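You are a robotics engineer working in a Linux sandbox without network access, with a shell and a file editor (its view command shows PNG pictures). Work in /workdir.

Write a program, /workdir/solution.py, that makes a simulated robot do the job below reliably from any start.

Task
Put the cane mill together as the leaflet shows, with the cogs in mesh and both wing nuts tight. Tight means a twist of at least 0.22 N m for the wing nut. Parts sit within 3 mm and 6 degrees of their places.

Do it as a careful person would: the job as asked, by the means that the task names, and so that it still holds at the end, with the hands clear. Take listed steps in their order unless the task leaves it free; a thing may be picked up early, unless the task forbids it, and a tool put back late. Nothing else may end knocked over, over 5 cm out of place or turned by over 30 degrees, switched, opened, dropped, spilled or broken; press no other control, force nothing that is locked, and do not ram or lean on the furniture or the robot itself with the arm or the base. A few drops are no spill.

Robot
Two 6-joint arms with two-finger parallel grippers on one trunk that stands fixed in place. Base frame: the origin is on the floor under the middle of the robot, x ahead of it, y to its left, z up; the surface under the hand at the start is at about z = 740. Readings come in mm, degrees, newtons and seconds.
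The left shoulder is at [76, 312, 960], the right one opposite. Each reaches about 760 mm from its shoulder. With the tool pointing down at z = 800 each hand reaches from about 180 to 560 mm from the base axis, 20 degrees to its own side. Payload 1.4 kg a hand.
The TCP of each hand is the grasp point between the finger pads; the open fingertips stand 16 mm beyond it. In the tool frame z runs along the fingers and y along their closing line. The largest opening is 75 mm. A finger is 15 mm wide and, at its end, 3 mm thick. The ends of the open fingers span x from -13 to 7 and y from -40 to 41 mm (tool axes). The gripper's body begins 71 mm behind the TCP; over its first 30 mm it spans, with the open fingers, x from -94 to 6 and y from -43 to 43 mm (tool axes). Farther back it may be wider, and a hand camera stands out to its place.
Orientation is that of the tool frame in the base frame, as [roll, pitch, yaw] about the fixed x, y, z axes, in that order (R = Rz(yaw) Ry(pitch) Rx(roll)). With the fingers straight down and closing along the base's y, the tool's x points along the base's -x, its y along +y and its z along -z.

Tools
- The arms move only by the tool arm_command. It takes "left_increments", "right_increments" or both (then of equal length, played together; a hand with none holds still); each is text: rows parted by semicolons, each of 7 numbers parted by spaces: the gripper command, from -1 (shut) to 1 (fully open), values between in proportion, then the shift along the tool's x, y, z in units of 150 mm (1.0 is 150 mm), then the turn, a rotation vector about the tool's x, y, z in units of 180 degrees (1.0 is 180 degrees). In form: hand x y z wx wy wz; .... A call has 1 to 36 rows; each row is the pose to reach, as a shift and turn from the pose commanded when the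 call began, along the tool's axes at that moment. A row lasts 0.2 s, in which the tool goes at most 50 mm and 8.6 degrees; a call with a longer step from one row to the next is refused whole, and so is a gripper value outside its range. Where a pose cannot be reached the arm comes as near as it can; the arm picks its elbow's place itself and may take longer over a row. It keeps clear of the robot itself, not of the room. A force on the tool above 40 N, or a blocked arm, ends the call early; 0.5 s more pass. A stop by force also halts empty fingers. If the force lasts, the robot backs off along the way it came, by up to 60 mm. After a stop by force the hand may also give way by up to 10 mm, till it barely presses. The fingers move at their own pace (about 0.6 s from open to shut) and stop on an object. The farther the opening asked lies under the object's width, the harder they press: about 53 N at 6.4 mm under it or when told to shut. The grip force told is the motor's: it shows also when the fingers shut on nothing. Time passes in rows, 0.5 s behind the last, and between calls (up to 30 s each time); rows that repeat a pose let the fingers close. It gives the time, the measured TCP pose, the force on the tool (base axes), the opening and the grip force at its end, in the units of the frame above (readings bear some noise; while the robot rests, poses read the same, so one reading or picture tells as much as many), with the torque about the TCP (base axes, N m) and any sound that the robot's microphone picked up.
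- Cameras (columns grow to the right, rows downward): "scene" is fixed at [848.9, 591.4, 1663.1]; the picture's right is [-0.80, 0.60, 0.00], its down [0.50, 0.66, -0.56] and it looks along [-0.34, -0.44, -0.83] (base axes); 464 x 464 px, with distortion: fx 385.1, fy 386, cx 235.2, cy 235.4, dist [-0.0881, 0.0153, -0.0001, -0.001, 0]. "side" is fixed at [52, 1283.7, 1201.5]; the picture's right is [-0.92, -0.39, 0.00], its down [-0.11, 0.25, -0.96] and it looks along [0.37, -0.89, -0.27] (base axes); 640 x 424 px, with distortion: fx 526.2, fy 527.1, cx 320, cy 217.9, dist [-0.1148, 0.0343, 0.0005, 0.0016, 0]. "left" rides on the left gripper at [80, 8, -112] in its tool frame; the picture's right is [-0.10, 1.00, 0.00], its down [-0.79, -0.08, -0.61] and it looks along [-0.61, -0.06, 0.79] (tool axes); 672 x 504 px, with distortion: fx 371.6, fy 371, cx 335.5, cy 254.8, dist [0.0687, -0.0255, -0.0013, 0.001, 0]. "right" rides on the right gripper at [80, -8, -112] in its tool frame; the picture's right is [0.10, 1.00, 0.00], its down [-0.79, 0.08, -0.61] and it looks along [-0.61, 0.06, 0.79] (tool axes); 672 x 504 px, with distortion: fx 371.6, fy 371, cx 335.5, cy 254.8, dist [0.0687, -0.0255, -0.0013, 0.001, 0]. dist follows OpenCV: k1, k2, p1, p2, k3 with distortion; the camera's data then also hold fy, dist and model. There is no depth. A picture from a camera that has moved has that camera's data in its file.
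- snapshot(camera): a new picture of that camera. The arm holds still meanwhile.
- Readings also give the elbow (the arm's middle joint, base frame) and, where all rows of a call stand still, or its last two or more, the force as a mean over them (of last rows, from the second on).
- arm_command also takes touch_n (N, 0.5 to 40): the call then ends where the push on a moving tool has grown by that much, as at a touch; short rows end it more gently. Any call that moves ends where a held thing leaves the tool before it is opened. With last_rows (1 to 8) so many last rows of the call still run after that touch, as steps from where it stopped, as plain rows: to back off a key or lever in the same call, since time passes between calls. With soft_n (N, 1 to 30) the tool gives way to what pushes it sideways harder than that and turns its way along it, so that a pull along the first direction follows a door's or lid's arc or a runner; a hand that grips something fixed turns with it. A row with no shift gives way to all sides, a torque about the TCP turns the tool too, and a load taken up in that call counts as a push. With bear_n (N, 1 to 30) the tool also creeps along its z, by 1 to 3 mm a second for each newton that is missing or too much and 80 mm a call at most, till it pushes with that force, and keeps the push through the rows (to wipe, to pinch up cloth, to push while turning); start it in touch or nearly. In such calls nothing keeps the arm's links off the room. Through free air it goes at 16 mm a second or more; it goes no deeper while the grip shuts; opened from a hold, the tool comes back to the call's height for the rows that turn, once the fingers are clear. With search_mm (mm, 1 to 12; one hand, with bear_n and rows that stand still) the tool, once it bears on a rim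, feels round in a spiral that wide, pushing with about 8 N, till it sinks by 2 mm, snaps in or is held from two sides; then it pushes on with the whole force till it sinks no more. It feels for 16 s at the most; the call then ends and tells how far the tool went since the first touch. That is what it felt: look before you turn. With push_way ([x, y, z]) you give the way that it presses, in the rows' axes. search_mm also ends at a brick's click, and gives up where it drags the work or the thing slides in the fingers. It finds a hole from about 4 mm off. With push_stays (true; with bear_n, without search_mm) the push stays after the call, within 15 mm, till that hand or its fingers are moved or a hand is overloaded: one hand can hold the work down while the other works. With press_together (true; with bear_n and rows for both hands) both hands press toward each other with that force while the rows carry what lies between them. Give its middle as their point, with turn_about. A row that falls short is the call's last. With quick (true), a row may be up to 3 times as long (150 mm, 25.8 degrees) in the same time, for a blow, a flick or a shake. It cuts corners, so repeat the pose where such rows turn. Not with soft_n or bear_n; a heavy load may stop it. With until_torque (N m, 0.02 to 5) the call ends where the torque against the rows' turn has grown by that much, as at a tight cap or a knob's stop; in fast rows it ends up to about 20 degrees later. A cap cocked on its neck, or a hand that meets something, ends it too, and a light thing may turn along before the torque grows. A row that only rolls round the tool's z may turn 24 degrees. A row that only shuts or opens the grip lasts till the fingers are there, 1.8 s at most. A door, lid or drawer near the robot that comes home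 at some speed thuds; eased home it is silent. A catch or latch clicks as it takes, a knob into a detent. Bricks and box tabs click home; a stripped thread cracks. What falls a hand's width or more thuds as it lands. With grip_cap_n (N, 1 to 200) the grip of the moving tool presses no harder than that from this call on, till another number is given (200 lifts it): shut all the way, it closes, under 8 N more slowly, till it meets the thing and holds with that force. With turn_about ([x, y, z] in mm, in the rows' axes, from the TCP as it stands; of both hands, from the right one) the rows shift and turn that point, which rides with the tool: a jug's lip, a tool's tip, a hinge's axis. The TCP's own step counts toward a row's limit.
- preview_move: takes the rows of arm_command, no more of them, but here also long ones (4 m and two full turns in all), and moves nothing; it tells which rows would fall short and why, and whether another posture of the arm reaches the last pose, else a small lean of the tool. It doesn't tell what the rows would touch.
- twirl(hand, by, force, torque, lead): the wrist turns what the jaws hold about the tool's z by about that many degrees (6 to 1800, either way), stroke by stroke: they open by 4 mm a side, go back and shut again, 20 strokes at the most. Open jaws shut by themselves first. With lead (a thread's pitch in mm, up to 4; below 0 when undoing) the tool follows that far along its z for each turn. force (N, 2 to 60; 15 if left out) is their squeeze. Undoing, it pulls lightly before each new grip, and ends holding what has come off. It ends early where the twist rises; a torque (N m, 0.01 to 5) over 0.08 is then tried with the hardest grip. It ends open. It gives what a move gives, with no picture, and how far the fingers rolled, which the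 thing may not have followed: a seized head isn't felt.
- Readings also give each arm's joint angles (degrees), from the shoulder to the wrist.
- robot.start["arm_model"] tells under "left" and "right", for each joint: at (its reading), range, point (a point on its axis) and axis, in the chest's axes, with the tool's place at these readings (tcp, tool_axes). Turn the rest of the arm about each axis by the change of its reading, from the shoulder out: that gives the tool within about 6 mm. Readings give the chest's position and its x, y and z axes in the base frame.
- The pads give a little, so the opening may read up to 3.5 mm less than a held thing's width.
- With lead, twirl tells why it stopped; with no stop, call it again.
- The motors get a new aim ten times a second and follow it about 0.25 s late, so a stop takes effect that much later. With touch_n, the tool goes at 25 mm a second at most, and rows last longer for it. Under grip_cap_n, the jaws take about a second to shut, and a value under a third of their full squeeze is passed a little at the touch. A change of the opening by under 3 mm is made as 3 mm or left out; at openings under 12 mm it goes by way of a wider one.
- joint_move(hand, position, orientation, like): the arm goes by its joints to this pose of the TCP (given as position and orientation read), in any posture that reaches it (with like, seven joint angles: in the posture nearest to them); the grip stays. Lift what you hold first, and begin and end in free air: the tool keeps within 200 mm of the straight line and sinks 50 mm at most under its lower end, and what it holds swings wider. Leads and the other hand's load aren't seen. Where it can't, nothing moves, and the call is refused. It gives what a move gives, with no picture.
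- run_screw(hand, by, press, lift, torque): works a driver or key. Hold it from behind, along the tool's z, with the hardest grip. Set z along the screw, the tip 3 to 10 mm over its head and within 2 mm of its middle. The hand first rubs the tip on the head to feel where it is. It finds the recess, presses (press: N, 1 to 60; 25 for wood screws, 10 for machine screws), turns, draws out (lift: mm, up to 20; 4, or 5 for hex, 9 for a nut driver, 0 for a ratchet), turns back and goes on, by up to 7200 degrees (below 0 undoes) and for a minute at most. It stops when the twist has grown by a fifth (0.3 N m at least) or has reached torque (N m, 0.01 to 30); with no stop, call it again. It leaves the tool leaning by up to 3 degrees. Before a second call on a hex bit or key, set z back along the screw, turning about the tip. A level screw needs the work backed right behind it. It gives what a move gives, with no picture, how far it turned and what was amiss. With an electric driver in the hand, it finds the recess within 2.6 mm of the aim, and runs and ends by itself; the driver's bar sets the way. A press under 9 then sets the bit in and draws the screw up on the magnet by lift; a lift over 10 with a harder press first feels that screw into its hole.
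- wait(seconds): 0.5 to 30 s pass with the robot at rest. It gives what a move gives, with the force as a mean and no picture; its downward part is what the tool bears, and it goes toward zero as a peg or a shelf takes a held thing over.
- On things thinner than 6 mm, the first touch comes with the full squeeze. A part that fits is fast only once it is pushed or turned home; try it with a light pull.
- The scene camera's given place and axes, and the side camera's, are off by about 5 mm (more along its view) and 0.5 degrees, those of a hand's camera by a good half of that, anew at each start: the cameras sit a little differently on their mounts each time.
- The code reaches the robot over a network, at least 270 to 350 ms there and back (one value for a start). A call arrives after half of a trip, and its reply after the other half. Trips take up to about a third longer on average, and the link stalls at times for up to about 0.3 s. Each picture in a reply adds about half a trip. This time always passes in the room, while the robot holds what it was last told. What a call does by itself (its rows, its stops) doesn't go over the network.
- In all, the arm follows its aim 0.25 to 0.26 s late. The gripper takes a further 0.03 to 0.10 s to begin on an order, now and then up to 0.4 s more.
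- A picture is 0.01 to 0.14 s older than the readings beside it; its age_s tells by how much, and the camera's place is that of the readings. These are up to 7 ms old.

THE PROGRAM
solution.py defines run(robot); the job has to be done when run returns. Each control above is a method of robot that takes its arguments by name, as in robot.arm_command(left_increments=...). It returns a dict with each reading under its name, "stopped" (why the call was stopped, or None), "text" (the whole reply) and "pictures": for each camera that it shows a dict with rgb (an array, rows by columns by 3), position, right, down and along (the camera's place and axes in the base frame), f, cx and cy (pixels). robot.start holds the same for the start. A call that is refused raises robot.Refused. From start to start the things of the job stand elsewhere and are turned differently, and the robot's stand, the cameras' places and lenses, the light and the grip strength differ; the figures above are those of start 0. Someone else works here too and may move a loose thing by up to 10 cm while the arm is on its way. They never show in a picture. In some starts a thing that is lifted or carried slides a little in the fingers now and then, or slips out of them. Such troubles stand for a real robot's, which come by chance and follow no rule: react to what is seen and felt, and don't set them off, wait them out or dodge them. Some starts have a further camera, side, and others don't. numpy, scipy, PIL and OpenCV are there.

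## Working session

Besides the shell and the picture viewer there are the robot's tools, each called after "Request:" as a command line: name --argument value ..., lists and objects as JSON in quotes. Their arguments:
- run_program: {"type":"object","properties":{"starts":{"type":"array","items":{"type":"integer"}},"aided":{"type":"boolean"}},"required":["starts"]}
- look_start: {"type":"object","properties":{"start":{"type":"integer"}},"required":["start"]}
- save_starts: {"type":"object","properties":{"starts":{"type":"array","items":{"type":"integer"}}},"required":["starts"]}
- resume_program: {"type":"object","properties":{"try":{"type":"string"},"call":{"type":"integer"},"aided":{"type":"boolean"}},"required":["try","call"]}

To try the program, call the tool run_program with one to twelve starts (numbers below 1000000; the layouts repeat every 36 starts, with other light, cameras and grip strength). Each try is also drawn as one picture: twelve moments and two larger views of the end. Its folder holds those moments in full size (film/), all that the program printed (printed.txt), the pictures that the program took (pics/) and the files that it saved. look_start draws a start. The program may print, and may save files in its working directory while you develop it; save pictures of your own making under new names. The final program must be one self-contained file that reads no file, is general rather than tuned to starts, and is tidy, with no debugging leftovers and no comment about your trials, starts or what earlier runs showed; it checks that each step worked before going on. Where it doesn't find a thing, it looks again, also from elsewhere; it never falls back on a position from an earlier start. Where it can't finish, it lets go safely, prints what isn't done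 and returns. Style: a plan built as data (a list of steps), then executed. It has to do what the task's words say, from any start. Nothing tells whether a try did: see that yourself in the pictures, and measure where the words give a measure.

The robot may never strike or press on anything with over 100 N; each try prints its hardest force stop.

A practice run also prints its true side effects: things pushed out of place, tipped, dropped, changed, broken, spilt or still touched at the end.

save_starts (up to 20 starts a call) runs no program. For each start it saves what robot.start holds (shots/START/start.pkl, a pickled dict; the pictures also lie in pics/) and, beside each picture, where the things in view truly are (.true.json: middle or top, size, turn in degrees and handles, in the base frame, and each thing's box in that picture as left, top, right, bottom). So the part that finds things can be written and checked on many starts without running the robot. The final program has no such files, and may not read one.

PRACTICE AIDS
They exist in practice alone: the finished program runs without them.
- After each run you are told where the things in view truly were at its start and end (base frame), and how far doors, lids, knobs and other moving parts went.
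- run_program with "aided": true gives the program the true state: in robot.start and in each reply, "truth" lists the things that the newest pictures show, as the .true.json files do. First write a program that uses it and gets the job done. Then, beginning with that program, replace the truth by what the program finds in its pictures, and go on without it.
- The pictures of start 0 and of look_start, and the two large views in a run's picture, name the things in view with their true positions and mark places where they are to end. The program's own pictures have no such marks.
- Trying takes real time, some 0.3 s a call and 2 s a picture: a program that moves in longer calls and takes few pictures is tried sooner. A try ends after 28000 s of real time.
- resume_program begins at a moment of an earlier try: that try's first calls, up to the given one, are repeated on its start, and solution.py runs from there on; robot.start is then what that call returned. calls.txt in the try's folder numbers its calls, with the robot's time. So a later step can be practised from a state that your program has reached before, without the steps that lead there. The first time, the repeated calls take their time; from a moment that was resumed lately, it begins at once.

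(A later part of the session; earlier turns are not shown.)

```bash
cd /workdir; grep -n -A400 'right upper bush$' runs/028_start49/notes.txt | cut -c1-200 | head -170
```

```text
331:    697 1660 right upper bush
332-    697 1660 plan True right 6.6 [ 5.   2.9 -8.2] 0.0 0.0 17.0
333-    699 1669 far -0.2 [ 643.1 -264.1  740. ]
334-right upper bush: the bush is not where it was
335:    699 1669 right upper bush
336-    704 1680 examined bush -0.1 [ 651.1 -250.6  755.7] 90.0 -0.2 90.0 -0.2 72.0 -0.2 72.0 -0.2 72.0 -0.2 90.0
337-    706 1688 sought [ 643.1 -264.1  740. ] 0.4 776.5 39.5 739.9 0.0 0.4 793.5 39.5 753.0 90.0 0.4 789.2 39.0 748.5 72.0
338-    709 1696 sought [ 643.1 -264.1  740. ] 0.4 765.6 23.1 739.9 0.0
339-    712 1706 sought [ 640. -150.  740.]
340-    714 1710 sought [ 640. -430.  740.] 0.5 779.0 22.1 740.5 0.0 0.5 786.3 10.9 753.3 90.0 0.5 796.6 12.8 749.3 72.0
341-    716 1718 sought [ 380. -150.  740.] 0.4 477.2 19.1 783.3 72.0
342-    721 1733 examined bush -0.0 [479.4  -6.5 791. ] 180.0 -0.2 59.0 -0.2 72.0 -0.2 0.0 -0.2 90.0 -0.2 90.0
343-    724 1742 sought [ 380. -430.  740.] 0.3 470.6 9.4 787.9 90.0
344-    726 1749 sought [640. 150. 740.] 0.4 647.9 355.8 753.2 90.0 0.4 796.8 -52.4 748.7 72.0
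345-    730 1759 examined bush 0.3 [670.2 355.6 744.2] 72.0 0.3 72.0 0.3 90.0 0.2 72.0 0.2 0.0 0.2 72.0
346-    732 1769 sought [380. 150. 740.] 0.6 373.4 387.0 740.4 0.0 0.4 382.7 399.7 749.0 72.0 0.4 378.8 397.0 758.9 180.0
347-    736 1780 examined bush 0.5 [371.8 388.1 740. ] 0.1 0.5 0.0 0.5 5.0 0.5 2.0 0.4 60.0 0.4 60.0
348-    736 1780 plan True left 7.4 [ 4.7 -1.7 -8.7] 0.0 0.0 17.0
349-    738 1792 far 0.5 [433.9 349.2 738.7]
350-    740 1795 near 0.4 [433.7 349.5 739.1]
351-    746 1808 took 26.7 [ 0.4 -1.1 -2.2] [-0.7 -0.2  0.3]
352-    750 1821 staged [-1.2 -0.5 37.6] [ 1.9 -0.2  0.4] F [-2.6  2.7 -1.2]
353-    753 1825 looked [-0.4 -1.9 25.2] [-0.1 -0.1 -0.3] F [-3.7  2.3 -0.7] [-0.2  0.7  1.2  0.1  0.   1.2] [ 0.2  0.5  0.4  0.   0.  -0.2]
354-    754 1829 aimed 0.6 5.0 [ 0.7  0.7 26.5] [ 0.4 -0.3 -0.2] F [ 0.3 -0.1 -0.9]
355-    755 1832 sunk [-0.3 -0.3 13.7] [-0.6  0.4 -0.2] F [-1.6  0.  -0.1]
356-    756 1833 pressed [-0.3 -1.   3.2] [-1.4  0.9 -0.3] F [-0.3  1.3  4.4]
357-    760 1837 left [ 0.2  0.2  0.5  0.7 -0.3  0. ] 0.4 0.2 0.2 0.1 0.3 0.1
358-    760 1837 middle upper bush
359-    760 1837 plan True left 6.8 [ 4.3 -2.5 -8.7] 0.0 0.0 17.0
360-    763 1850 far 0.4 [374.2 386.7 740.3]
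361-    765 1853 near 0.4 [371.8 386.8 741.2]
362-    771 1866 took 26.1 [ 0.2 -0.5 -1.2] [0.6 0.1 0.4]
363-    774 1872 staged [ 0.2  1.1 71.6] [ 0.6 -0.   0.1] F [-4.1  1.8 -1.6]
364-    777 1876 looked [-0.6 -2.  53.6] [-0.6  0.3  0.2] F [ 1.3 -0.8 -1. ] [ 0.5  0.9  1.2 -0.4 -0.6 -0.5] [ 0.6  0.7  0.5  0.   0.  -0.3]
365-    778 1880 aimed 0.4 4.0 [-0.   0.5 54.1] [-0.1  0.3  0.1] F [ 0.5 -0.2 -0.5]
366-    779 1882 sunk [-0.3  0.3 47.4] [-0.6  0.7  0.2] F [-0.3 -0.3 -0.1]
367-    780 1884 pressed [-2.8 -4.1 32.4] [-2.5  1.8  0.1] F [ 1.2 -1.3  1. ]
368-    781 1886 home [-0.8 -2.2 10. ] [ 0.1 -0.  -0.2] F [ 2.5 -0.9  1.9]
369-    783 1886 stuck [ 0.1 -1.1  8.5] [ 1.8 -1.  -0.1] F [ 2.5 -0.9  1.9]
370-    785 1891 home [ 0.1 -1.6 -0.9] [-0.5  0.2 -0.2] F [0.5 0.6 9.5]
371-    789 1894 left [-0.5 -0.1  0.6  0.5 -0.5  0. ] 0.4 0.2 0.2 0.0 0.3 0.1
372-    789 1894 left upper bush
373-    789 1894 plan True left 6.9 [ 5.4 -1.9 -8.2] 0.0 0.0 17.0
374-    792 1905 far 0.4 [654.6 357.8 736. ]
375-    794 1908 near 0.4 [653.  356.5 737.1]
376-    800 1920 took 26.4 [-0.1  0.7 -1.5] [-0.2 -0.  -0.1]
377-    803 1927 staged [-0.8  0.8 38.9] [-0.6  0.2 -0.2] F [0.5 0.7 0.3]
378-    806 1931 looked [ 0.6 -1.2 25.8] [-0.7  0.1  0.4] F [ 2.3 -0.5 -0.6] [-0.   0.6  1.4  0.  -0.   2. ] [ 0.5  0.8  0.4  0.   0.  -0.2]
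379-    807 1936 aimed 0.4 5.0 [ 0.6  1.1 26.3] [-0.2  0.1  0.5] F [-0.6 -0.2 -0.3]
380-    808 1938 sunk [-0.4 -1.1 13. ] [-1.5  0.8  0.5] F [-0.9  0.2  0.7]
381-    809 1940 pressed [-0.5 -1.   2.7] [-2.4  1.2  0.5] F [0.7 0.7 2.2]
382-    813 1943 left [-0.3  0.1  0.6  0.6 -1.1 -0. ] 0.4 0.2 0.3 0.1 0.4 0.2
383-    813 1943 crank
384-    813 1943 plan False right 7.8 [  0.   0. -10.] 0.0 0.0 22.5
385-    815 1954 far 0.5 [ 409.7 -265.   734.1]
386-    817 1956 near 0.5 [ 409.9 -264.4  737.3]
387-    823 1969 took 25.8 [ 0.4  0.6 -2. ] [ 0.  -0.2 -1.9]
388-    827 1983 down [ 1.6 -2.3 -3.7] [-0.3 -0.3  0.1] F [-0.1 -0.9  2.6]
389-    830 1987 rests 0.5 [-3.  -1.7 -0.4 -0.4 -0.3  0.8]
390-    830 1987 plan True left 9.0 [ 5.7  0.  -8.2] 0.0 0.0 22.5
391-    834 1999 far 0.5 [ 419.3 -173.9  739.3]
392-    836 2002 near 0.6 [ 419.9 -173.9  739.2]
393-crank: the crank has slipped out of the fingers
394-    842 2015 crank
395-    848 2033 examined crank 0.6 [ 431.6 -180.5  738.3] 0.2 0.5 1.0 0.4 0.0 0.4 90.0 0.3 90.0 0.3 83.0
396-    848 2033 plan True left 9.5 [ 6.4  0.  -7.7] 0.0 0.0 22.5
397-    851 2053 far 0.5 [ 428.6 -178.6  737.9]
398-    853 2056 near 0.6 [ 429.9 -180.1  739.1]
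399-    860 2070 took 25.6 [ 0.4  0.  -2.9] [0.  0.1 0.4]
400-    864 2082 staged [ 3.5 -0.7 37.9] [-0.1  0.6 -0. ] F [-1.4  1.4 -2.2]
401-    867 2086 looked [-2.1 -3.  23.5] [-1.6  0.3  0.1] F [ 3.4 -2.1 -1.1] [ 0.6  0.7  1.2 -0.1 -0.3 -1.2]
402-    869 2093 aimed 0.6 0.0 [ 1.1  0.8 24.9] [-0.8 -0.4  0.1] F [-1.3  0.9 -1.6]
403-    870 2095 sunk [ 0.9  0.4 17.7] [-1.4 -0.  -0. ] F [-1.5  0.6  0.9]
404-    871 2097 pressed [ 0.9  0.2 16.1] [-1.6  0.1 -0. ] F [-2.   0.2  5.3]
405-    875 2100 looked [-3.5  0.2 22.8] [-0.5  0.2  1.1] F [ 3.3 -2.9  0.3] [ 0.6  0.5  1.3  0.1 -0.3 -2.2]
406-    877 2107 aimed 0.6 0.0 [ 1.2  0.9 23.2] [-0.4 -0.6 -0.2] F [-1.7  0.7 -1.5]
407-    878 2109 sunk [ 1.3  0.8 18.6] [-0.8 -0.3 -0.3] F [-2.2  1.4  0.6]
408-    879 2111 pressed [ 1.   0.1 17. ] [-1.1 -0.3 -0.3] F [-2.5  1.3  5.9]
409-    883 2115 looked [-1.6 -0.2 23.5] [-1.  -0.1  0.9] F [ 4.2 -1.7 -0.8] [ 0.5  0.7  1.4 -0.2 -0.2 -3.4]
410-    886 2125 aimed 1.0 0.0 [-1.7 -0.3 23.1] [-1.   0.3  0.1] F [ 0.6 -0.8 -2.1]
411-    887 2127 sunk [-1.2 -0.1 18. ] [-1.4  0.5  0. ] F [-1.4  1.8 -0.3]
412-    888 2128 pressed [-1.  -0.5 16.4] [-1.6  0.5 -0.1] F [-1.2  0.9  5.3]
413-    892 2132 looked [-1.8 -0.3 22.9] [-0.5 -0.   0.8] F [ 3.7 -2.2 -1. ] [ 0.4  0.7  1.4 -0.4 -0.  -4.2]
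414-    894 2139 aimed 0.6 0.0 [ 1.2 -0.1 22.6] [-0.6 -0.7  0.5] F [-0.6  0.2 -0.9]
415-    895 2141 sunk [ 0.9 -0.6 18.8] [-1.  -0.4  0.5] F [-2.3  0.6  0.2]
416-    896 2143 pressed [ 1.  -0.6 17.1] [-1.2 -0.3  0.4] F [-2.9  1.3  5.9]
417-      stopped it fell short []
418-    898 2161 searched [ 1.9 -6.9 19.5] [-0.6  0.9  1.3] F [-0.3  0.2 -1.6]
419-    902 2165 looked [ 0.8 -2.4 25.7] [-0.3  0.4  2.3] F [ 2.4 -1.7 -0.1] [ 0.7  0.6  1.4 -0.1  0.1 -6.6]
420-    903 2169 aimed 0.3 0.0 [ 0.4  2.3 27.9] [0.9 1.8 0.2] F [ 0.4 -0.3 -0.7]
421-    904 2172 sunk [ 0.1  1.2 18.9] [-0.   2.3  0.1] F [-1.4  0.2  1.4]
422-    905 2173 pressed [-0.2  0.3 16.5] [-0.5  2.5 -0. ] F [-3.5  1.5  6.5]
423-    909 2177 looked [ 0.5 -2.1 23.4] [-0.3  0.4  1.5] F [ 3.2 -2.6  0. ] [ 0.8  0.6  1.5 -0.2  0.4 -8.3]
424-    911 2184 aimed 0.3 0.0 [ 0.2 -0.4 23.9] [0.1 1.2 0. ] F [-0.7 -0.3 -1.4]
425-    912 2186 sunk [ 0.3 -0.8 18.7] [-0.4  1.5 -0.1] F [-2.2  1.4  0.9]
426-    913 2188 pressed [-0.1 -1.4 17.5] [-0.6  1.6 -0. ] F [-2.   0.9  5.7]
427-      stopped it fell short []
428-    915 2206 searched [ 1.2 -2.7 19. ] [0.4 4.2 1.5] F [-0.1  0.3 -0.3]
429-    919 2210 looked [ 0.9 -2.3 23. ] [-0.6  0.2  0.9] F [ 2.6 -1.7 -1.1] [ 0.9  0.6  1.4 -0.4  0.5 -9.5]
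430-    921 2216 aimed 0.1 0.0 [ 1.8  1.5 24.7] [ 0.4  0.5 -0. ] F [-1.   0.1 -1.5]
431-    922 2218 sunk [ 1.5  1.4 19.3] [-0.1  0.8  0.1] F [-1.4  1.4  0.7]
432-    923 2220 pressed [ 1.6  0.6 17.7] [-0.4  0.8 -0.1] F [-2.   0.5  6. ]
433-    927 2224 looked [ 0.  -1.1 23. ] [-0.7  0.3 -0.4] F [ 3.2 -2.5 -0.8] [ 0.6  0.7  1.4 -0.4  0.5 -9.2]
434-    929 2231 aimed 0.3 0.0 [-0.6  1.3 23.6] [-0.2  0.5 -0.2] F [-0.7  0.3 -0.8]
435-    930 2233 sunk [-1.1  1.  19. ] [-0.6  0.8 -0.1] F [-2.4  2.3  0.7]
436-    931 2235 pressed [-0.4  0.5 17.6] [-0.9  0.8 -0.3] F [-1.5  0.8  5.8]
437-      stopped it fell short []
438-    933 2253 searched [-1.9 -1.3 18.7] [-1.4  2.9  0.2] F [ 0.4  0.9 -1. ]
439-    937 2257 looked [ 0.9 -0.9 22.2] [ 0.9  0.  -1.7] F [ 3.1 -1.3 -0.7] [ 0.3  0.8  1.3 -0.6  0.4 -8. ]
440-    938 2261 aimed 0.6 0.0 [ 1.1 -1.1 21.2] [ 0.8 -0.6 -0.3] F [-0.3  0.6 -1.6]
441-    939 2263 sunk [ 0.8 -1.5 18.6] [ 0.5 -0.4 -0.4] F [-1.1  0.9  0.9]
442-    940 2264 pressed [ 0.8 -1.6 16.9] [ 0.3 -0.3 -0.3] F [-2.7  1.2  6.2]
443-    944 2268 looked [ 1.2 -0.1 29. ] [-0.2 -0.1 -1.1] F [-0.8 -0.5 -0.2] [ 0.2  0.6  1.4 -0.4  0.4 -7.1]
444-    945 2272 aimed 0.5 0.0 [ 0.8  1.8 30.3] [ 0.3 -0.3 -0.2] F [-0.3  1.4 -1.5]
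445-    946 2275 sunk [ 0.6  1.  19.1] [-0.8  0.4 -0.2] F [-3.   2.   1.2]
446-    947 2277 pressed [ 0.4  0.1 17.4] [-1.1  0.5 -0.2] F [-3.   1.6  5.2]
447-      stopped it fell short []
448-    949 2295 searched [-1.2 -0.9 20. ] [-0.8  1.9  0.9] F [-0.4 -0.3 -0.9]
449-crank: the crank does not go into its place
450-    953 2308 down [1.2 1.4 0.4] [ 0.3 -0.7  0.4] F [-1.6  1.2  5.6]
451-    956 2312 rests 0.5 [ 2.6 -5.6  0.2  0.1  0.   2.1]
452-    956 2312 crank
453-    956 2312 plan True left 10.2 [ 5.   0.  -8.7] 0.0 0.0 22.5
454-    958 2315 far 0.5 [372.8  93.  738. ]
455-    960 2318 near 0.6 [372.9  92.8 739. ]
456-    967 2332 took 25.6 [ 0.3 -0.8 -1.8] [0.  0.9 1.1]
457-    972 2348 staged [ 0.2 -1.9 38.4] [-1.2  0.   0.1] F [-3.8  2.8 -2.7]
458-    975 2352 looked [ 0.6 -1.9 21.1] [-0.8  0.7 -0.7] F [ 4.4 -3.1  0.6] [ 0.2  0.5  1.3 -0.3  0.4 -6. ]
459-    978 2361 aimed 1.8 0.0 [-0.6 -0.9 21. ] [-0.6  0.9 -0.1] F [-0.8  0.1 -1.8]
460-    979 2363 sunk [-0.8 -0.9 16.7] [-0.8  1.1 -0.1] F [-2.   0.7 -0.3]
461-    980 2365 pressed [-0.1 -0.6 15. ] [-0.9  1.  -0.1] F [-2.8  2.2  4.9]
462-    984 2368 looked [-0.2 -0.5 23.3] [-0.4  0.4 -2.6] F [ 3.8 -2.5  0. ] [ 0.2  0.6  1.4 -0.2  0.4 -3.7]
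463-    985 2373 aimed 0.4 0.0 [ 0.5  1.6 23. ] [-0.1 -0.4 -0.2] F [-0.1  0.1 -1.8]
464-    986 2375 sunk [-0.3  1.  16.4] [-0.7  0.1 -0.1] F [-2.6  2.6 -1.1]
465-    987 2377 pressed [-0.4  0.5 14.8] [-0.9  0.2 -0.3] F [-3.1  2.2  5.3]
466-    991 2380 looked [-1.7  0.6 23.7] [-0.3  0.6 -1.1] F [ 4.6 -2.7  0.3] [ 0.1  0.7  1.4 -0.4  0.4 -2. ]
467-    992 2384 aimed 0.4 0.0 [-0.5  0.1 23. ] [-0.5 -0.  -0.2] F [-0.3 -1.1 -0.7]
468-    993 2386 sunk [-0.9 -0.2 16.8] [-1.   0.4 -0.2] F [-2.1  0.5  0.4]
469-    994 2388 pressed [-0.4 -0.2 15. ] [-1.2  0.3 -0.2] F [-2.1  0.2  4.9]
470-    998 2392 looked [-2.  -0.1 22.7] [-0.6  0.5 -0.2] F [ 3.9 -2.3 -0.5] [-0.   0.7  1.5 -0.4  0.4 -1.4]
471-    1000 2399 aimed 0.6 0.0 [ 1.9  0.6 22.3] [-0.6 -0.5  0. ] F [ 1.1 -0.7 -1.4]
472-    1001 2401 sunk [ 1.8  0.1 17.9] [-1.  -0.3 -0.1] F [-0.7  1.2  0.9]
473-    1002 2403 pressed [ 1.8  0.  16.4] [-1.4 -0.1  0. ] F [-3.9  2.   6.1]
474-      stopped it fell short []
475-    1004 2421 searched [ 6.1 -7.8 18.9] [-1.5  2.3  0.7] F [ 0.5  0.8 -1.8]
476-    1008 2424 looked [ 0.2 -1.6 22.2] [ 0.5  0.2 -0.2] F [ 2.9 -2.3 -0.6] [-0.1  0.8  1.4 -0.5  0.5 -1.6]
477-    1009 2429 aimed 0.2 0.0 [-0.1  2.2 23.1] [1.3 0.4 0.1] F [-0.4 -0.6 -1. ]
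478-    1010 2431 sunk [-0.6  1.8 18.2] [0.9 0.6 0.2] F [-1.5  0.7  0.6]
479-    1011 2433 pressed [-0.8  0.6 15.9] [0.4 0.9 0.1] F [-3.3  1.   6.1]
480-    1015 2436 looked [ 1.6 -1.7 23.2] [ 0.2  0.8 -1.1] F [ 3.9 -3.5 -0.1] [-0.1  0.9  1.4 -0.6  0.6 -0.5]
481-    1016 2441 aimed 0.2 0.0 [ 0.  -0.7 22.9] [ 0.5  1.  -0.1] F [-0.6 -0.4 -1.6]
482-    1017 2443 sunk [-0.2 -1.1 17.9] [-0.   1.3 -0.1] F [-1.9  0.5  0.6]
483-    1018 2445 pressed [ 0.1 -0.9 16.4] [-0.2  1.4 -0.2] F [-1.6  1.   6.9]
484-      stopped it fell short []
485-    1020 2463 searched [ 2.6 -0.8 17.7] [0.3 3.5 0.3] F [-2.2  0.5 -2.3]
486-    1024 2466 looked [ 0.6 -1.  23.6] [-0.2  0.7  0.4] F [ 4.3 -2.5  0.8] [-0.2  1.1  1.5 -0.8  0.7 -0.7]
487-    1027 2476 aimed 1.0 0.0 [ 2.4  2.  24.3] [ 0.4  0.5 -0.1] F [-1.   0.4 -1.5]
488-    1028 2478 sunk [ 2.2  2.2 18. ] [-0.1  0.8 -0. ] F [-4.2  3.5 -0.4]
489-    1029 2480 pressed [ 2.3  1.8 16.8] [-0.3  0.9 -0.1] F [-0.7  0.4  6. ]
490-    1033 2483 looked [ 0.3 -1.3 24.4] [-0.6 -0.5 -1.3] F [ 3.9 -2.3  0.3] [-0.2  1.3  1.4 -1.   0.8  0.1]
491-    1035 2490 aimed 0.6 0.0 [-1.3  0.8 24.8] [ 0.1 -0.3  0. ] F [-1.   0.3 -1.8]
492-    1036 2492 sunk [-1.4  0.8 18.4] [-0.5  0.1  0. ] F [0.2 1.  1.4]
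493-    1037 2494 pressed [-1.3  0.3 16.9] [-0.7  0.1 -0.1] F [-1.3  0.8  5.9]
494-      stopped it fell short []
495-    1039 2512 searched [ 3.2 -5.5 19.2] [-0.8  1.6  0.6] F [-1.2  0.3 -0.7]
496-    1043 2516 looked [-0.6 -0.6 23.8] [-1.4  0.3  0. ] F [ 4.2 -2.  -0.5] [-0.3  1.2  1.4 -0.8  0.8  0.1]
497-    1044 2520 aimed 0.3 0.0 [ 0.8 -0.4 24.1] [-1.4 -0.  -0.1] F [ 1.2 -0.5 -0.4]
498-    1045 2522 sunk [ 0.6 -0.7 17.6] [-2.   0.4 -0.1] F [-1.4 -0.3  1.5]
499-    1046 2524 pressed [ 0.  -0.4 15.5] [-2.1  0.6 -0. ] F [-1.5  0.8  5.3]
500-    1050 2528 looked [-2.6 -0.2 23.7] [-0.7  0.2 -1.2] F [ 3.2 -3.1 -0.4] [-0.3  1.2  1.4 -0.8  0.8  1.6]
```

```bash
cd /workdir; for s in 66 59 15 21 28; do echo "== $s"; grep -B4 -A7 '^[a-z].*: the' runs/028_start$s/notes.txt | cut -c1-170 ; done
```

```text
== 66
    328 770 plan False right 7.5 [ 0.   2.6 -9.7] 0.0 0.0 11.0
    331 783 far 0.8 [ 552.9 -153.7  735.4]
    333 786 near 0.8 [ 552.7 -152.5  737.4]
    339 799 took 43.7 [-0.5 -0.5 -5.5] [-0.  0.  1.]
beam: the beam has slipped out of the fingers
    344 815 beam
    350 831 examined beam 0.8 [353.3  34.5 739.1] 0.1 0.8 0.0 0.8 0.0 0.8 0.0 0.8 0.0 0.8 0.0
    350 831 plan True left 14.6 [-0.  -6.4 -7.7] 0.0 0.0 11.0
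    352 840 far 0.7 [353.6  34.7 740. ]
    354 843 near 0.6 [353.5  34.7 740.7]
    362 861 took 43.9 [-0.5 -0.1 -6.4] [0.2 0.  0.3]
    366 872 staged [ 2.9  0.3 78.6] [ 0.1  0.5 -0.8] F [-4.9  1.  -6. ]
--
      stopped stopped in row 2 (right hand): it sank and bears again, or is held from two sides; the com []
    437 1028 searched [ 1.9 -0.9 -0.4] [-0.8 -0.6 -0.2] F [-0.3 -0.7  0.4]
    438 1033 twisted [-1.2 -2.5 -1.7] [-0.9  0.7 -0. ] F [-2.6 -2.4  1.6]
    442 1036 left [-2.2 -1.6  0.7  0.3  0.4  2.7] 0.2 0.1 0.1 0.1 0.3 0.3
right wing nut: the wing nut is not to be seen in its place
    442 1036 right wing nut
    448 1052 examined wing nut 0.7 [515.1 -72.8 881.3] 0.1 0.7 0.0 0.7 0.0 0.6 1.0 0.6 2.0 0.6 1.0
    448 1052 right wing nut tight
    448 1052 pitch 23 -38.4
    450 1059 nut 0.7 [-0.1 -0.8  6.2] 160.7 26.2 [ 0.8 -2.8 53.6]
    453 1065 nut 0.7 [-0.2 -0.4  6.4] 161.9 92.3 [-1.   1.3 17.3]
    454 1068 gripped 42.0
--
    590 1423 plan False right 7.5 [  0.   0. -10.] 0.0 0.0 10.0
    592 1430 far 0.6 [ 394.  -233.9  739.9]
    594 1433 near 0.6 [ 393.3 -232.3  740. ]
    600 1446 took 15.6 [-0.5 -0.2 -0.9] [-0.1 -0.  -0.5]
left wing nut: the wing nut has slipped out of the fingers
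    603 1454 left wing nut
    609 1475 examined wing nut 0.6 [372.9  38.6 739.3] 0.1 0.6 0.0 0.6 1.0 0.6 1.0 0.6 1.0 0.5 0.0
    609 1475 plan True left 8.0 [ 3.1  1.4 -9.4] 0.0 0.0 10.0
    611 1484 far 0.6 [373.1  36.3 740.5]
    613 1487 near 0.5 [371.9  37.4 741.1]
    618 1499 took 15.6 [ 0.6  0.1 -2.3] [-0.1  0.   1.2]
    622 1510 staged [ 1.1 -2.3 25.5] [0.3 1.1 0.2] F [-3.8  1.5 -0.9]
--
    659 1596 nut 0.2 [0.  0.5 7.5] -60.5 46.3 [ 1.9  1.7 11.7]
    661 1603 gripped 15.4
    662 1606 stroke 46.8 23.0 -82.5 15.4 6.0 None
    665 1611 nut 0.1 [-0.1  0.1  7.2] -101.9 47.8 [ 2.5 -0.6  8.8]
left wing nut tight: the wing nut is not to be seen on its rod
    666 1618 left wing nut
    671 1627 examined wing nut 0.7 [516.1 152.1 881.2] 0.1 0.7 0.0 0.6 1.0 0.6 1.0 0.6 0.0 0.5 3.0
    671 1627 left wing nut tight
    671 1627 pitch 15 -82.9
    673 1636 nut 0.6 [-0.7 -1.   7. ] 116.0 -18.2 [-3.4 -2.8 50.6]
    676 1642 nut 0.6 [ 0.3 -1.1  6.2] 116.4 47.2 [-2.5  2.9 12.1]
    677 1645 gripped 42.0
--
    938 2332 pressed [-0.2 -1.2  2.3] [-1.2  2.1  0.1] F [-2.   3.   1.3]
    939 2334 home [0.2 0.2 3.1] [ 0.7  0.2 -0.3] F [ 3.  -2.1  3.9]
    940 2335 home [ 0.1 -0.1  1.1] [ 0.1  0.5 -0.3] F [-3.4  1.3  5.1]
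    944 2339 left [ 3.4 -0.3  0.2  0.6 -0.2  0.6] 0.2 0.3 0.2 0.2 0.3 0.2
crank: the crank is not to be seen in its place
    944 2339 crank
    950 2356 examined crank 0.6 [518.   42.8 898.9] 3.9 0.6 4.0 0.6 1.0 0.4 0.0 0.4 90.0 0.4 0.0
    950 2356 crank square
    952 2366 square 0.7 -1.5
    952 2366 grip
    952 2366 plan True right 6.3 [ 6.   2.2 -7.7] 0.0 0.0 26.0
    954 2374 far 0.7 [ 676.7 -368.2  734.8]
== 59
    116 290 left [-0.1  0.1  0.9  0.3  0.  -0. ] 0.5 0.1 0.3 0.1 0.4 0.1
    116 290 right lower bush
    116 290 plan True left 6.8 [ 3.9 -1.5 -9.1] 0.0 0.0 17.0
    119 304 far -0.1 [403.9 324.4 739.4]
right lower bush: the bush is not where it was
    119 304 right lower bush
    124 317 examined bush -0.1 [415.2 298.  750.2] 72.0 -0.1 72.0 -0.1 72.0 -0.1 72.0 -0.1 72.0 -0.1 72.0
    126 327 sought [403.9 324.4 740. ] 0.5 370.7 263.9 739.6 0.0 0.4 682.6 426.6 753.3 90.0 0.4 379.7 253.6 748.7 72.0 0.5 373.4 258.6 758.9 180.0
    130 337 examined bush 0.6 [371.7 263.2 738.6] 0.1 0.6 0.0 0.4 4.0 0.4 4.0 0.4 72.0 0.4 72.0
    130 337 plan True left 6.1 [ 3.9 -1.5 -9.1] 0.0 0.0 17.0
    132 351 far 0.5 [410.  383.6 740.9]
    134 354 near 0.5 [410.1 383.7 740.5]
--
    793 1878 pressed [-2.8 -4.4 32.1] [-3.3  1.6 -0.9] F [-0.1 -0.4  1.9]
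      stopped stopped in row 5 (left hand): the force on the tool passed its limit at 40 N (the readings []
    795 1881 home [-0.8  0.2  5.1] [-0.4 -0.1 -0. ] F [0.7 0.8 1.2]
    799 1885 left [-0.3  0.4  0.4  0.2 -0.4 -0. ] 0.4 0.2 0.2 0.1 0.3 0.1
middle upper bush: the bush is not to be seen in its place
    800 1888 middle upper bush
    805 1900 examined bush 0.5 [519.6  32.8 862.6] 0.0 0.5 0.0 0.5 0.0 0.4 180.0 0.4 73.0 0.4 63.0
    805 1900 left upper bush
    805 1900 plan True left 7.1 [ 3.2 -1.2 -9.4] 0.0 0.0 17.0
    807 1912 far 0.5 [372.2 264.5 738.7]
    809 1915 near 0.6 [370.8 266.  740.6]
    816 1929 took 26.7 [-0.2  0.9 -2.1] [-0.   0.2 -1.6]
== 15
    398 933 beam
    398 933 plan False right 6.8 [  0.   0. -10.] 0.0 0.0 11.0
    402 946 far 0.8 [ 469.6 -164.   738.1]
    404 949 near 0.8 [ 469.7 -163.6  738. ]
beam: the beam has slipped out of the fingers
    413 966 beam
    419 980 examined beam 0.9 [ 464.4 -166.3  740.9] 0.3 0.9 0.0 0.8 0.0 0.8 0.0 0.2 0.0 0.1 23.0
    419 980 plan True left 16.4 [ 0.  -7.1 -7.1] -15.0 0.0 11.0
    422 995 far 0.7 [ 462.7 -166.9  739.9]
    424 998 near 0.6 [ 462.8 -166.6  740.1]
    430 1011 took 43.8 [-0.1  0.1 -6. ] [-3.3  0.   0.7]
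    434 1026 staged [ 0.7  0.3 73.8] [ 0.3  1.3 -0.8] F [-4.3  0.8 -5.7]
--
    940 2201 pressed [-0.9 -1.8  2.1] [-3.   1.2  0. ] F [-0.1  1.4  2. ]
    941 2203 home [-0.4 -0.1  2.9] [ 0.2 -0.5 -0. ] F [ 2.1 -1.5  3.8]
    942 2204 home [ 0.1 -0.4  1.2] [ 0.2 -0.3 -0.2] F [-3.5  2.2  6.4]
    946 2208 left [-0.1 -0.3  1.9  1.2 -0.6 -0.2] 0.3 0.3 0.1 0.1 0.3 0.1
crank: the crank is not to be seen in its place
    946 2208 crank
    951 2225 examined crank 0.6 [522.7  41.7 899. ] 1.2 0.6 3.0 0.6 2.0 0.5 78.0 0.4 90.0 0.4 90.0
    951 2225 plan True left 10.8 [ 5.7  0.  -8.2] 0.0 0.0 22.5
    954 2241 far 0.6 [523.9  40.4 895.8]
    956 2244 near 0.6 [523.9  40.2 896.7]
    962 2257 took 25.6 [-2.3  2.7 -2.6] [ 0.   0.2 -0.3]
    966 2264 staged [-0.5 -1.3 36.3] [-0.3  0.4 -0.3] F [ 3.5 -2.9  0.2]
== 21
    933 2160 sunk [-0.2 -0.1 45.7] [-1.4  0.7 -0.7] F [-0.5  0.6 -0.2]
    934 2162 pressed [-2.3 -4.  31. ] [-3.2  1.6 -0.7] F [-0.2  0.1  1.1]
    935 2164 home [ 0.3 -0.7  3.9] [-0.5  0.3 -0. ] F [-0.8  0.   7.1]
    939 2168 left [-0.3  0.3  0.3  0.  -0.5 -0. ] 0.3 0.2 0.2 -0.1 0.3 0.0
middle upper bush: the bush is not to be seen in its place
    940 2171 middle upper bush
    945 2182 examined bush 0.5 [529.5  40.4 865.5] 0.0 0.5 0.0 0.5 3.0 0.4 2.0 0.4 72.0 0.4 180.0
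    945 2182 plan True left 9.2 [ 4.3 -2.5 -8.7] 0.0 0.0 17.0
    947 2191 far 0.7 [530.5  39.2 861. ]
    949 2194 near 0.7 [531.4  39.6 859.9]
    955 2206 took 26.8 [-4.7  2.4 -1.9] [ 0.2 -0.1  2.8]
    960 2215 staged [-0.1 -2.  71.4] [-0.6  0.5 -0.1] F [ 4.2 -2.2 -0.1]
--
    995 2281 sunk [-0.1 -0.1 14.5] [-0.9  0.6  0.2] F [-0.7  0.5 -0.4]
    996 2283 pressed [-0.8 -1.3  9.9] [-1.4  0.9  0.2] F [0.3 0.4 5.3]
    997 2284 home [-0.7 -1.9  4.9] [-0.6  0.4 -0. ] F [-0.9  0.4  7.1]
    1001 2288 left [-0.6 -0.2  1.2  1.  -0.7  0. ] 0.4 0.2 0.3 0.2 0.4 0.2
left upper bush: the bush is not to be seen in its place
    1003 2293 left upper bush
    1008 2306 examined bush 0.6 [530.4  90.4 863.6] 0.1 0.6 0.0 0.5 0.0 0.5 0.0 0.4 180.0 0.4 58.0
    1008 2306 crank
    1008 2306 plan False right 10.4 [  0.8  -0.4 -10. ] 0.0 0.0 22.5
    1010 2318 far 0.5 [ 536.8 -226.   736.6]
    1012 2320 near 0.5 [ 536.7 -226.1  736.7]
    1018 2333 took 25.8 [ 0.5  0.1 -2.3] [ 0.  -0.1  0.7]
--
    1047 2405 pressed [ 0.1 -1.5  3.6] [-2.4  2.5 -0. ] F [1.8 1.  2.4]
    1048 2406 home [ 0.9 -0.7  2.6] [ 0.4 -0.1  0.2] F [ 2.9 -1.6  3.6]
    1049 2408 home [ 1.  -0.   0.7] [ 0.4 -0.1 -0.2] F [-1.   0.2  8.6]
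    1053 2412 left [ 4.1 -1.5  0.9  0.8  0.5  0.2] 0.2 0.3 0.1 0.1 0.3 0.1
crank: the crank is not to be seen in its place
    1053 2412 crank
    1058 2427 examined crank 0.6 [532.2  40.4 897.5] 1.3 0.6 3.0 0.6 3.0 0.4 0.0 0.3 89.0 0.3 90.0
    1058 2427 crank square
    1060 2439 square 0.6 0.9
    1060 2439 grip
    1060 2439 plan True right 4.8 [ 4.3  2.5 -8.7] 0.0 0.0 26.0
    1062 2448 far 0.6 [ 587.8 -429.6  735.9]
== 28
      stopped stopped in row 2 (left hand): it sank and bears again, or is held from two sides; the comm []
    261 617 searched [-1.2 -4.4 98.2] [-1.8  0.5 -0.4] F [-0.4  0.5  0.2]
    262 621 home [-1.4 -6.7  0.9] [-1.5  0.5  0.1] F [-2.7  1.   9. ]
    266 625 left [-0.2  0.2 -1.6  0.1  0.3 -0.1] 0.3 0.2 0.2 0.1 0.2 0.3
left post: the post is not to be seen in its place
    266 625 left post
    272 642 examined post 0.7 [516.6 150.8 770.2] 0.1 0.7 0.0 0.7 0.0 0.7 0.0 0.6 0.0 0.6 0.0
    272 642 plan True left 5.3 [ 4.2  0.  -9.1] 0.0 0.0 56.0
    274 648 far 0.8 [514.8 153.2 770.7]
    276 651 near 0.7 [514.9 153.1 770.7]
    283 667 took 29.5 [-3.4  1.  -1.8] [ 0.   0.1 -1.4]
    288 676 staged [  1.6  -1.4 135.4] [ 0.2 -0.2 -0.1] F [ 2.9 -1.7  0. ]
--
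    869 2079 aimed 1.0 5.0 [ 1.6  1.  22.4] [-1.1  0.2 -0.5] F [ 0.  -0.1 -0.9]
    870 2081 sunk [ 0.7 -0.3 12.9] [-1.9  0.8 -0.5] F [-1.1  0.8  0.1]
    871 2083 pressed [ 0.2 -2.2  1.7] [-3.   1.3 -0.7] F [-1.8  0.5  1.9]
    875 2086 left [ 0.1  0.3  0.4  0.4 -0.3 -0. ] 0.3 0.2 0.3 0.0 0.3 0.1
right upper bush: the bush is not to be seen in its place
    876 2090 right upper bush
    881 2104 examined bush 0.6 [517.4 -10.6 863.2] 0.1 0.6 0.0 0.5 1.0 0.5 1.0 0.4 180.0 0.4 61.0
    881 2104 middle upper bush
    881 2104 plan True left 6.8 [ 4.3 -2.5 -8.7] 0.0 0.0 17.0
    883 2115 far 0.4 [378.3 271.2 741.7]
    885 2118 near 0.5 [377.2 271.  741.9]
    891 2131 took 26.2 [ 1.3 -0.4 -1.9] [1.  0.1 1.1]
--
    936 2222 aimed 0.6 10.0 [ 0.9  0.6 22.2] [ 0.1  0.1 -0.1] F [ 0.3 -0.2 -1.5]
    937 2224 sunk [ 0.3 -0.4 14.4] [-0.7  0.5 -0.1] F [-1.3  1.1  0.2]
    938 2226 pressed [ 0.1 -1.8  9.2] [-1.3  0.7 -0.1] F [-2.2 -0.4  3.5]
    942 2229 left [-0.3  0.1  8.5  2.2  0.8  0. ] 0.2 0.1 0.3 0.2 0.2 0.2
left upper bush: the bush is not to be seen in its place
    943 2232 left upper bush
    948 2246 examined bush 0.5 [516.2  93.  871.2] 6.1 0.5 6.0 0.5 0.0 0.5 0.0 0.3 72.0 0.3 90.0
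    948 2246 plan True left 6.6 [ 4.7 -1.7 -8.7] 0.0 0.0 17.0
    950 2256 far 0.6 [514.6  93.5 868.6]
    952 2259 near 0.6 [515.2  92.9 869.6]
    956 2267 took 26.4 [-3.8  1.3 -1.8] [-0.3  0.2 -1.3]
    960 2276 staged [-1.7 -1.8 34.8] [-3.1  0.9 -0.5] F [ 2.7 -2.4 -0.5]
```

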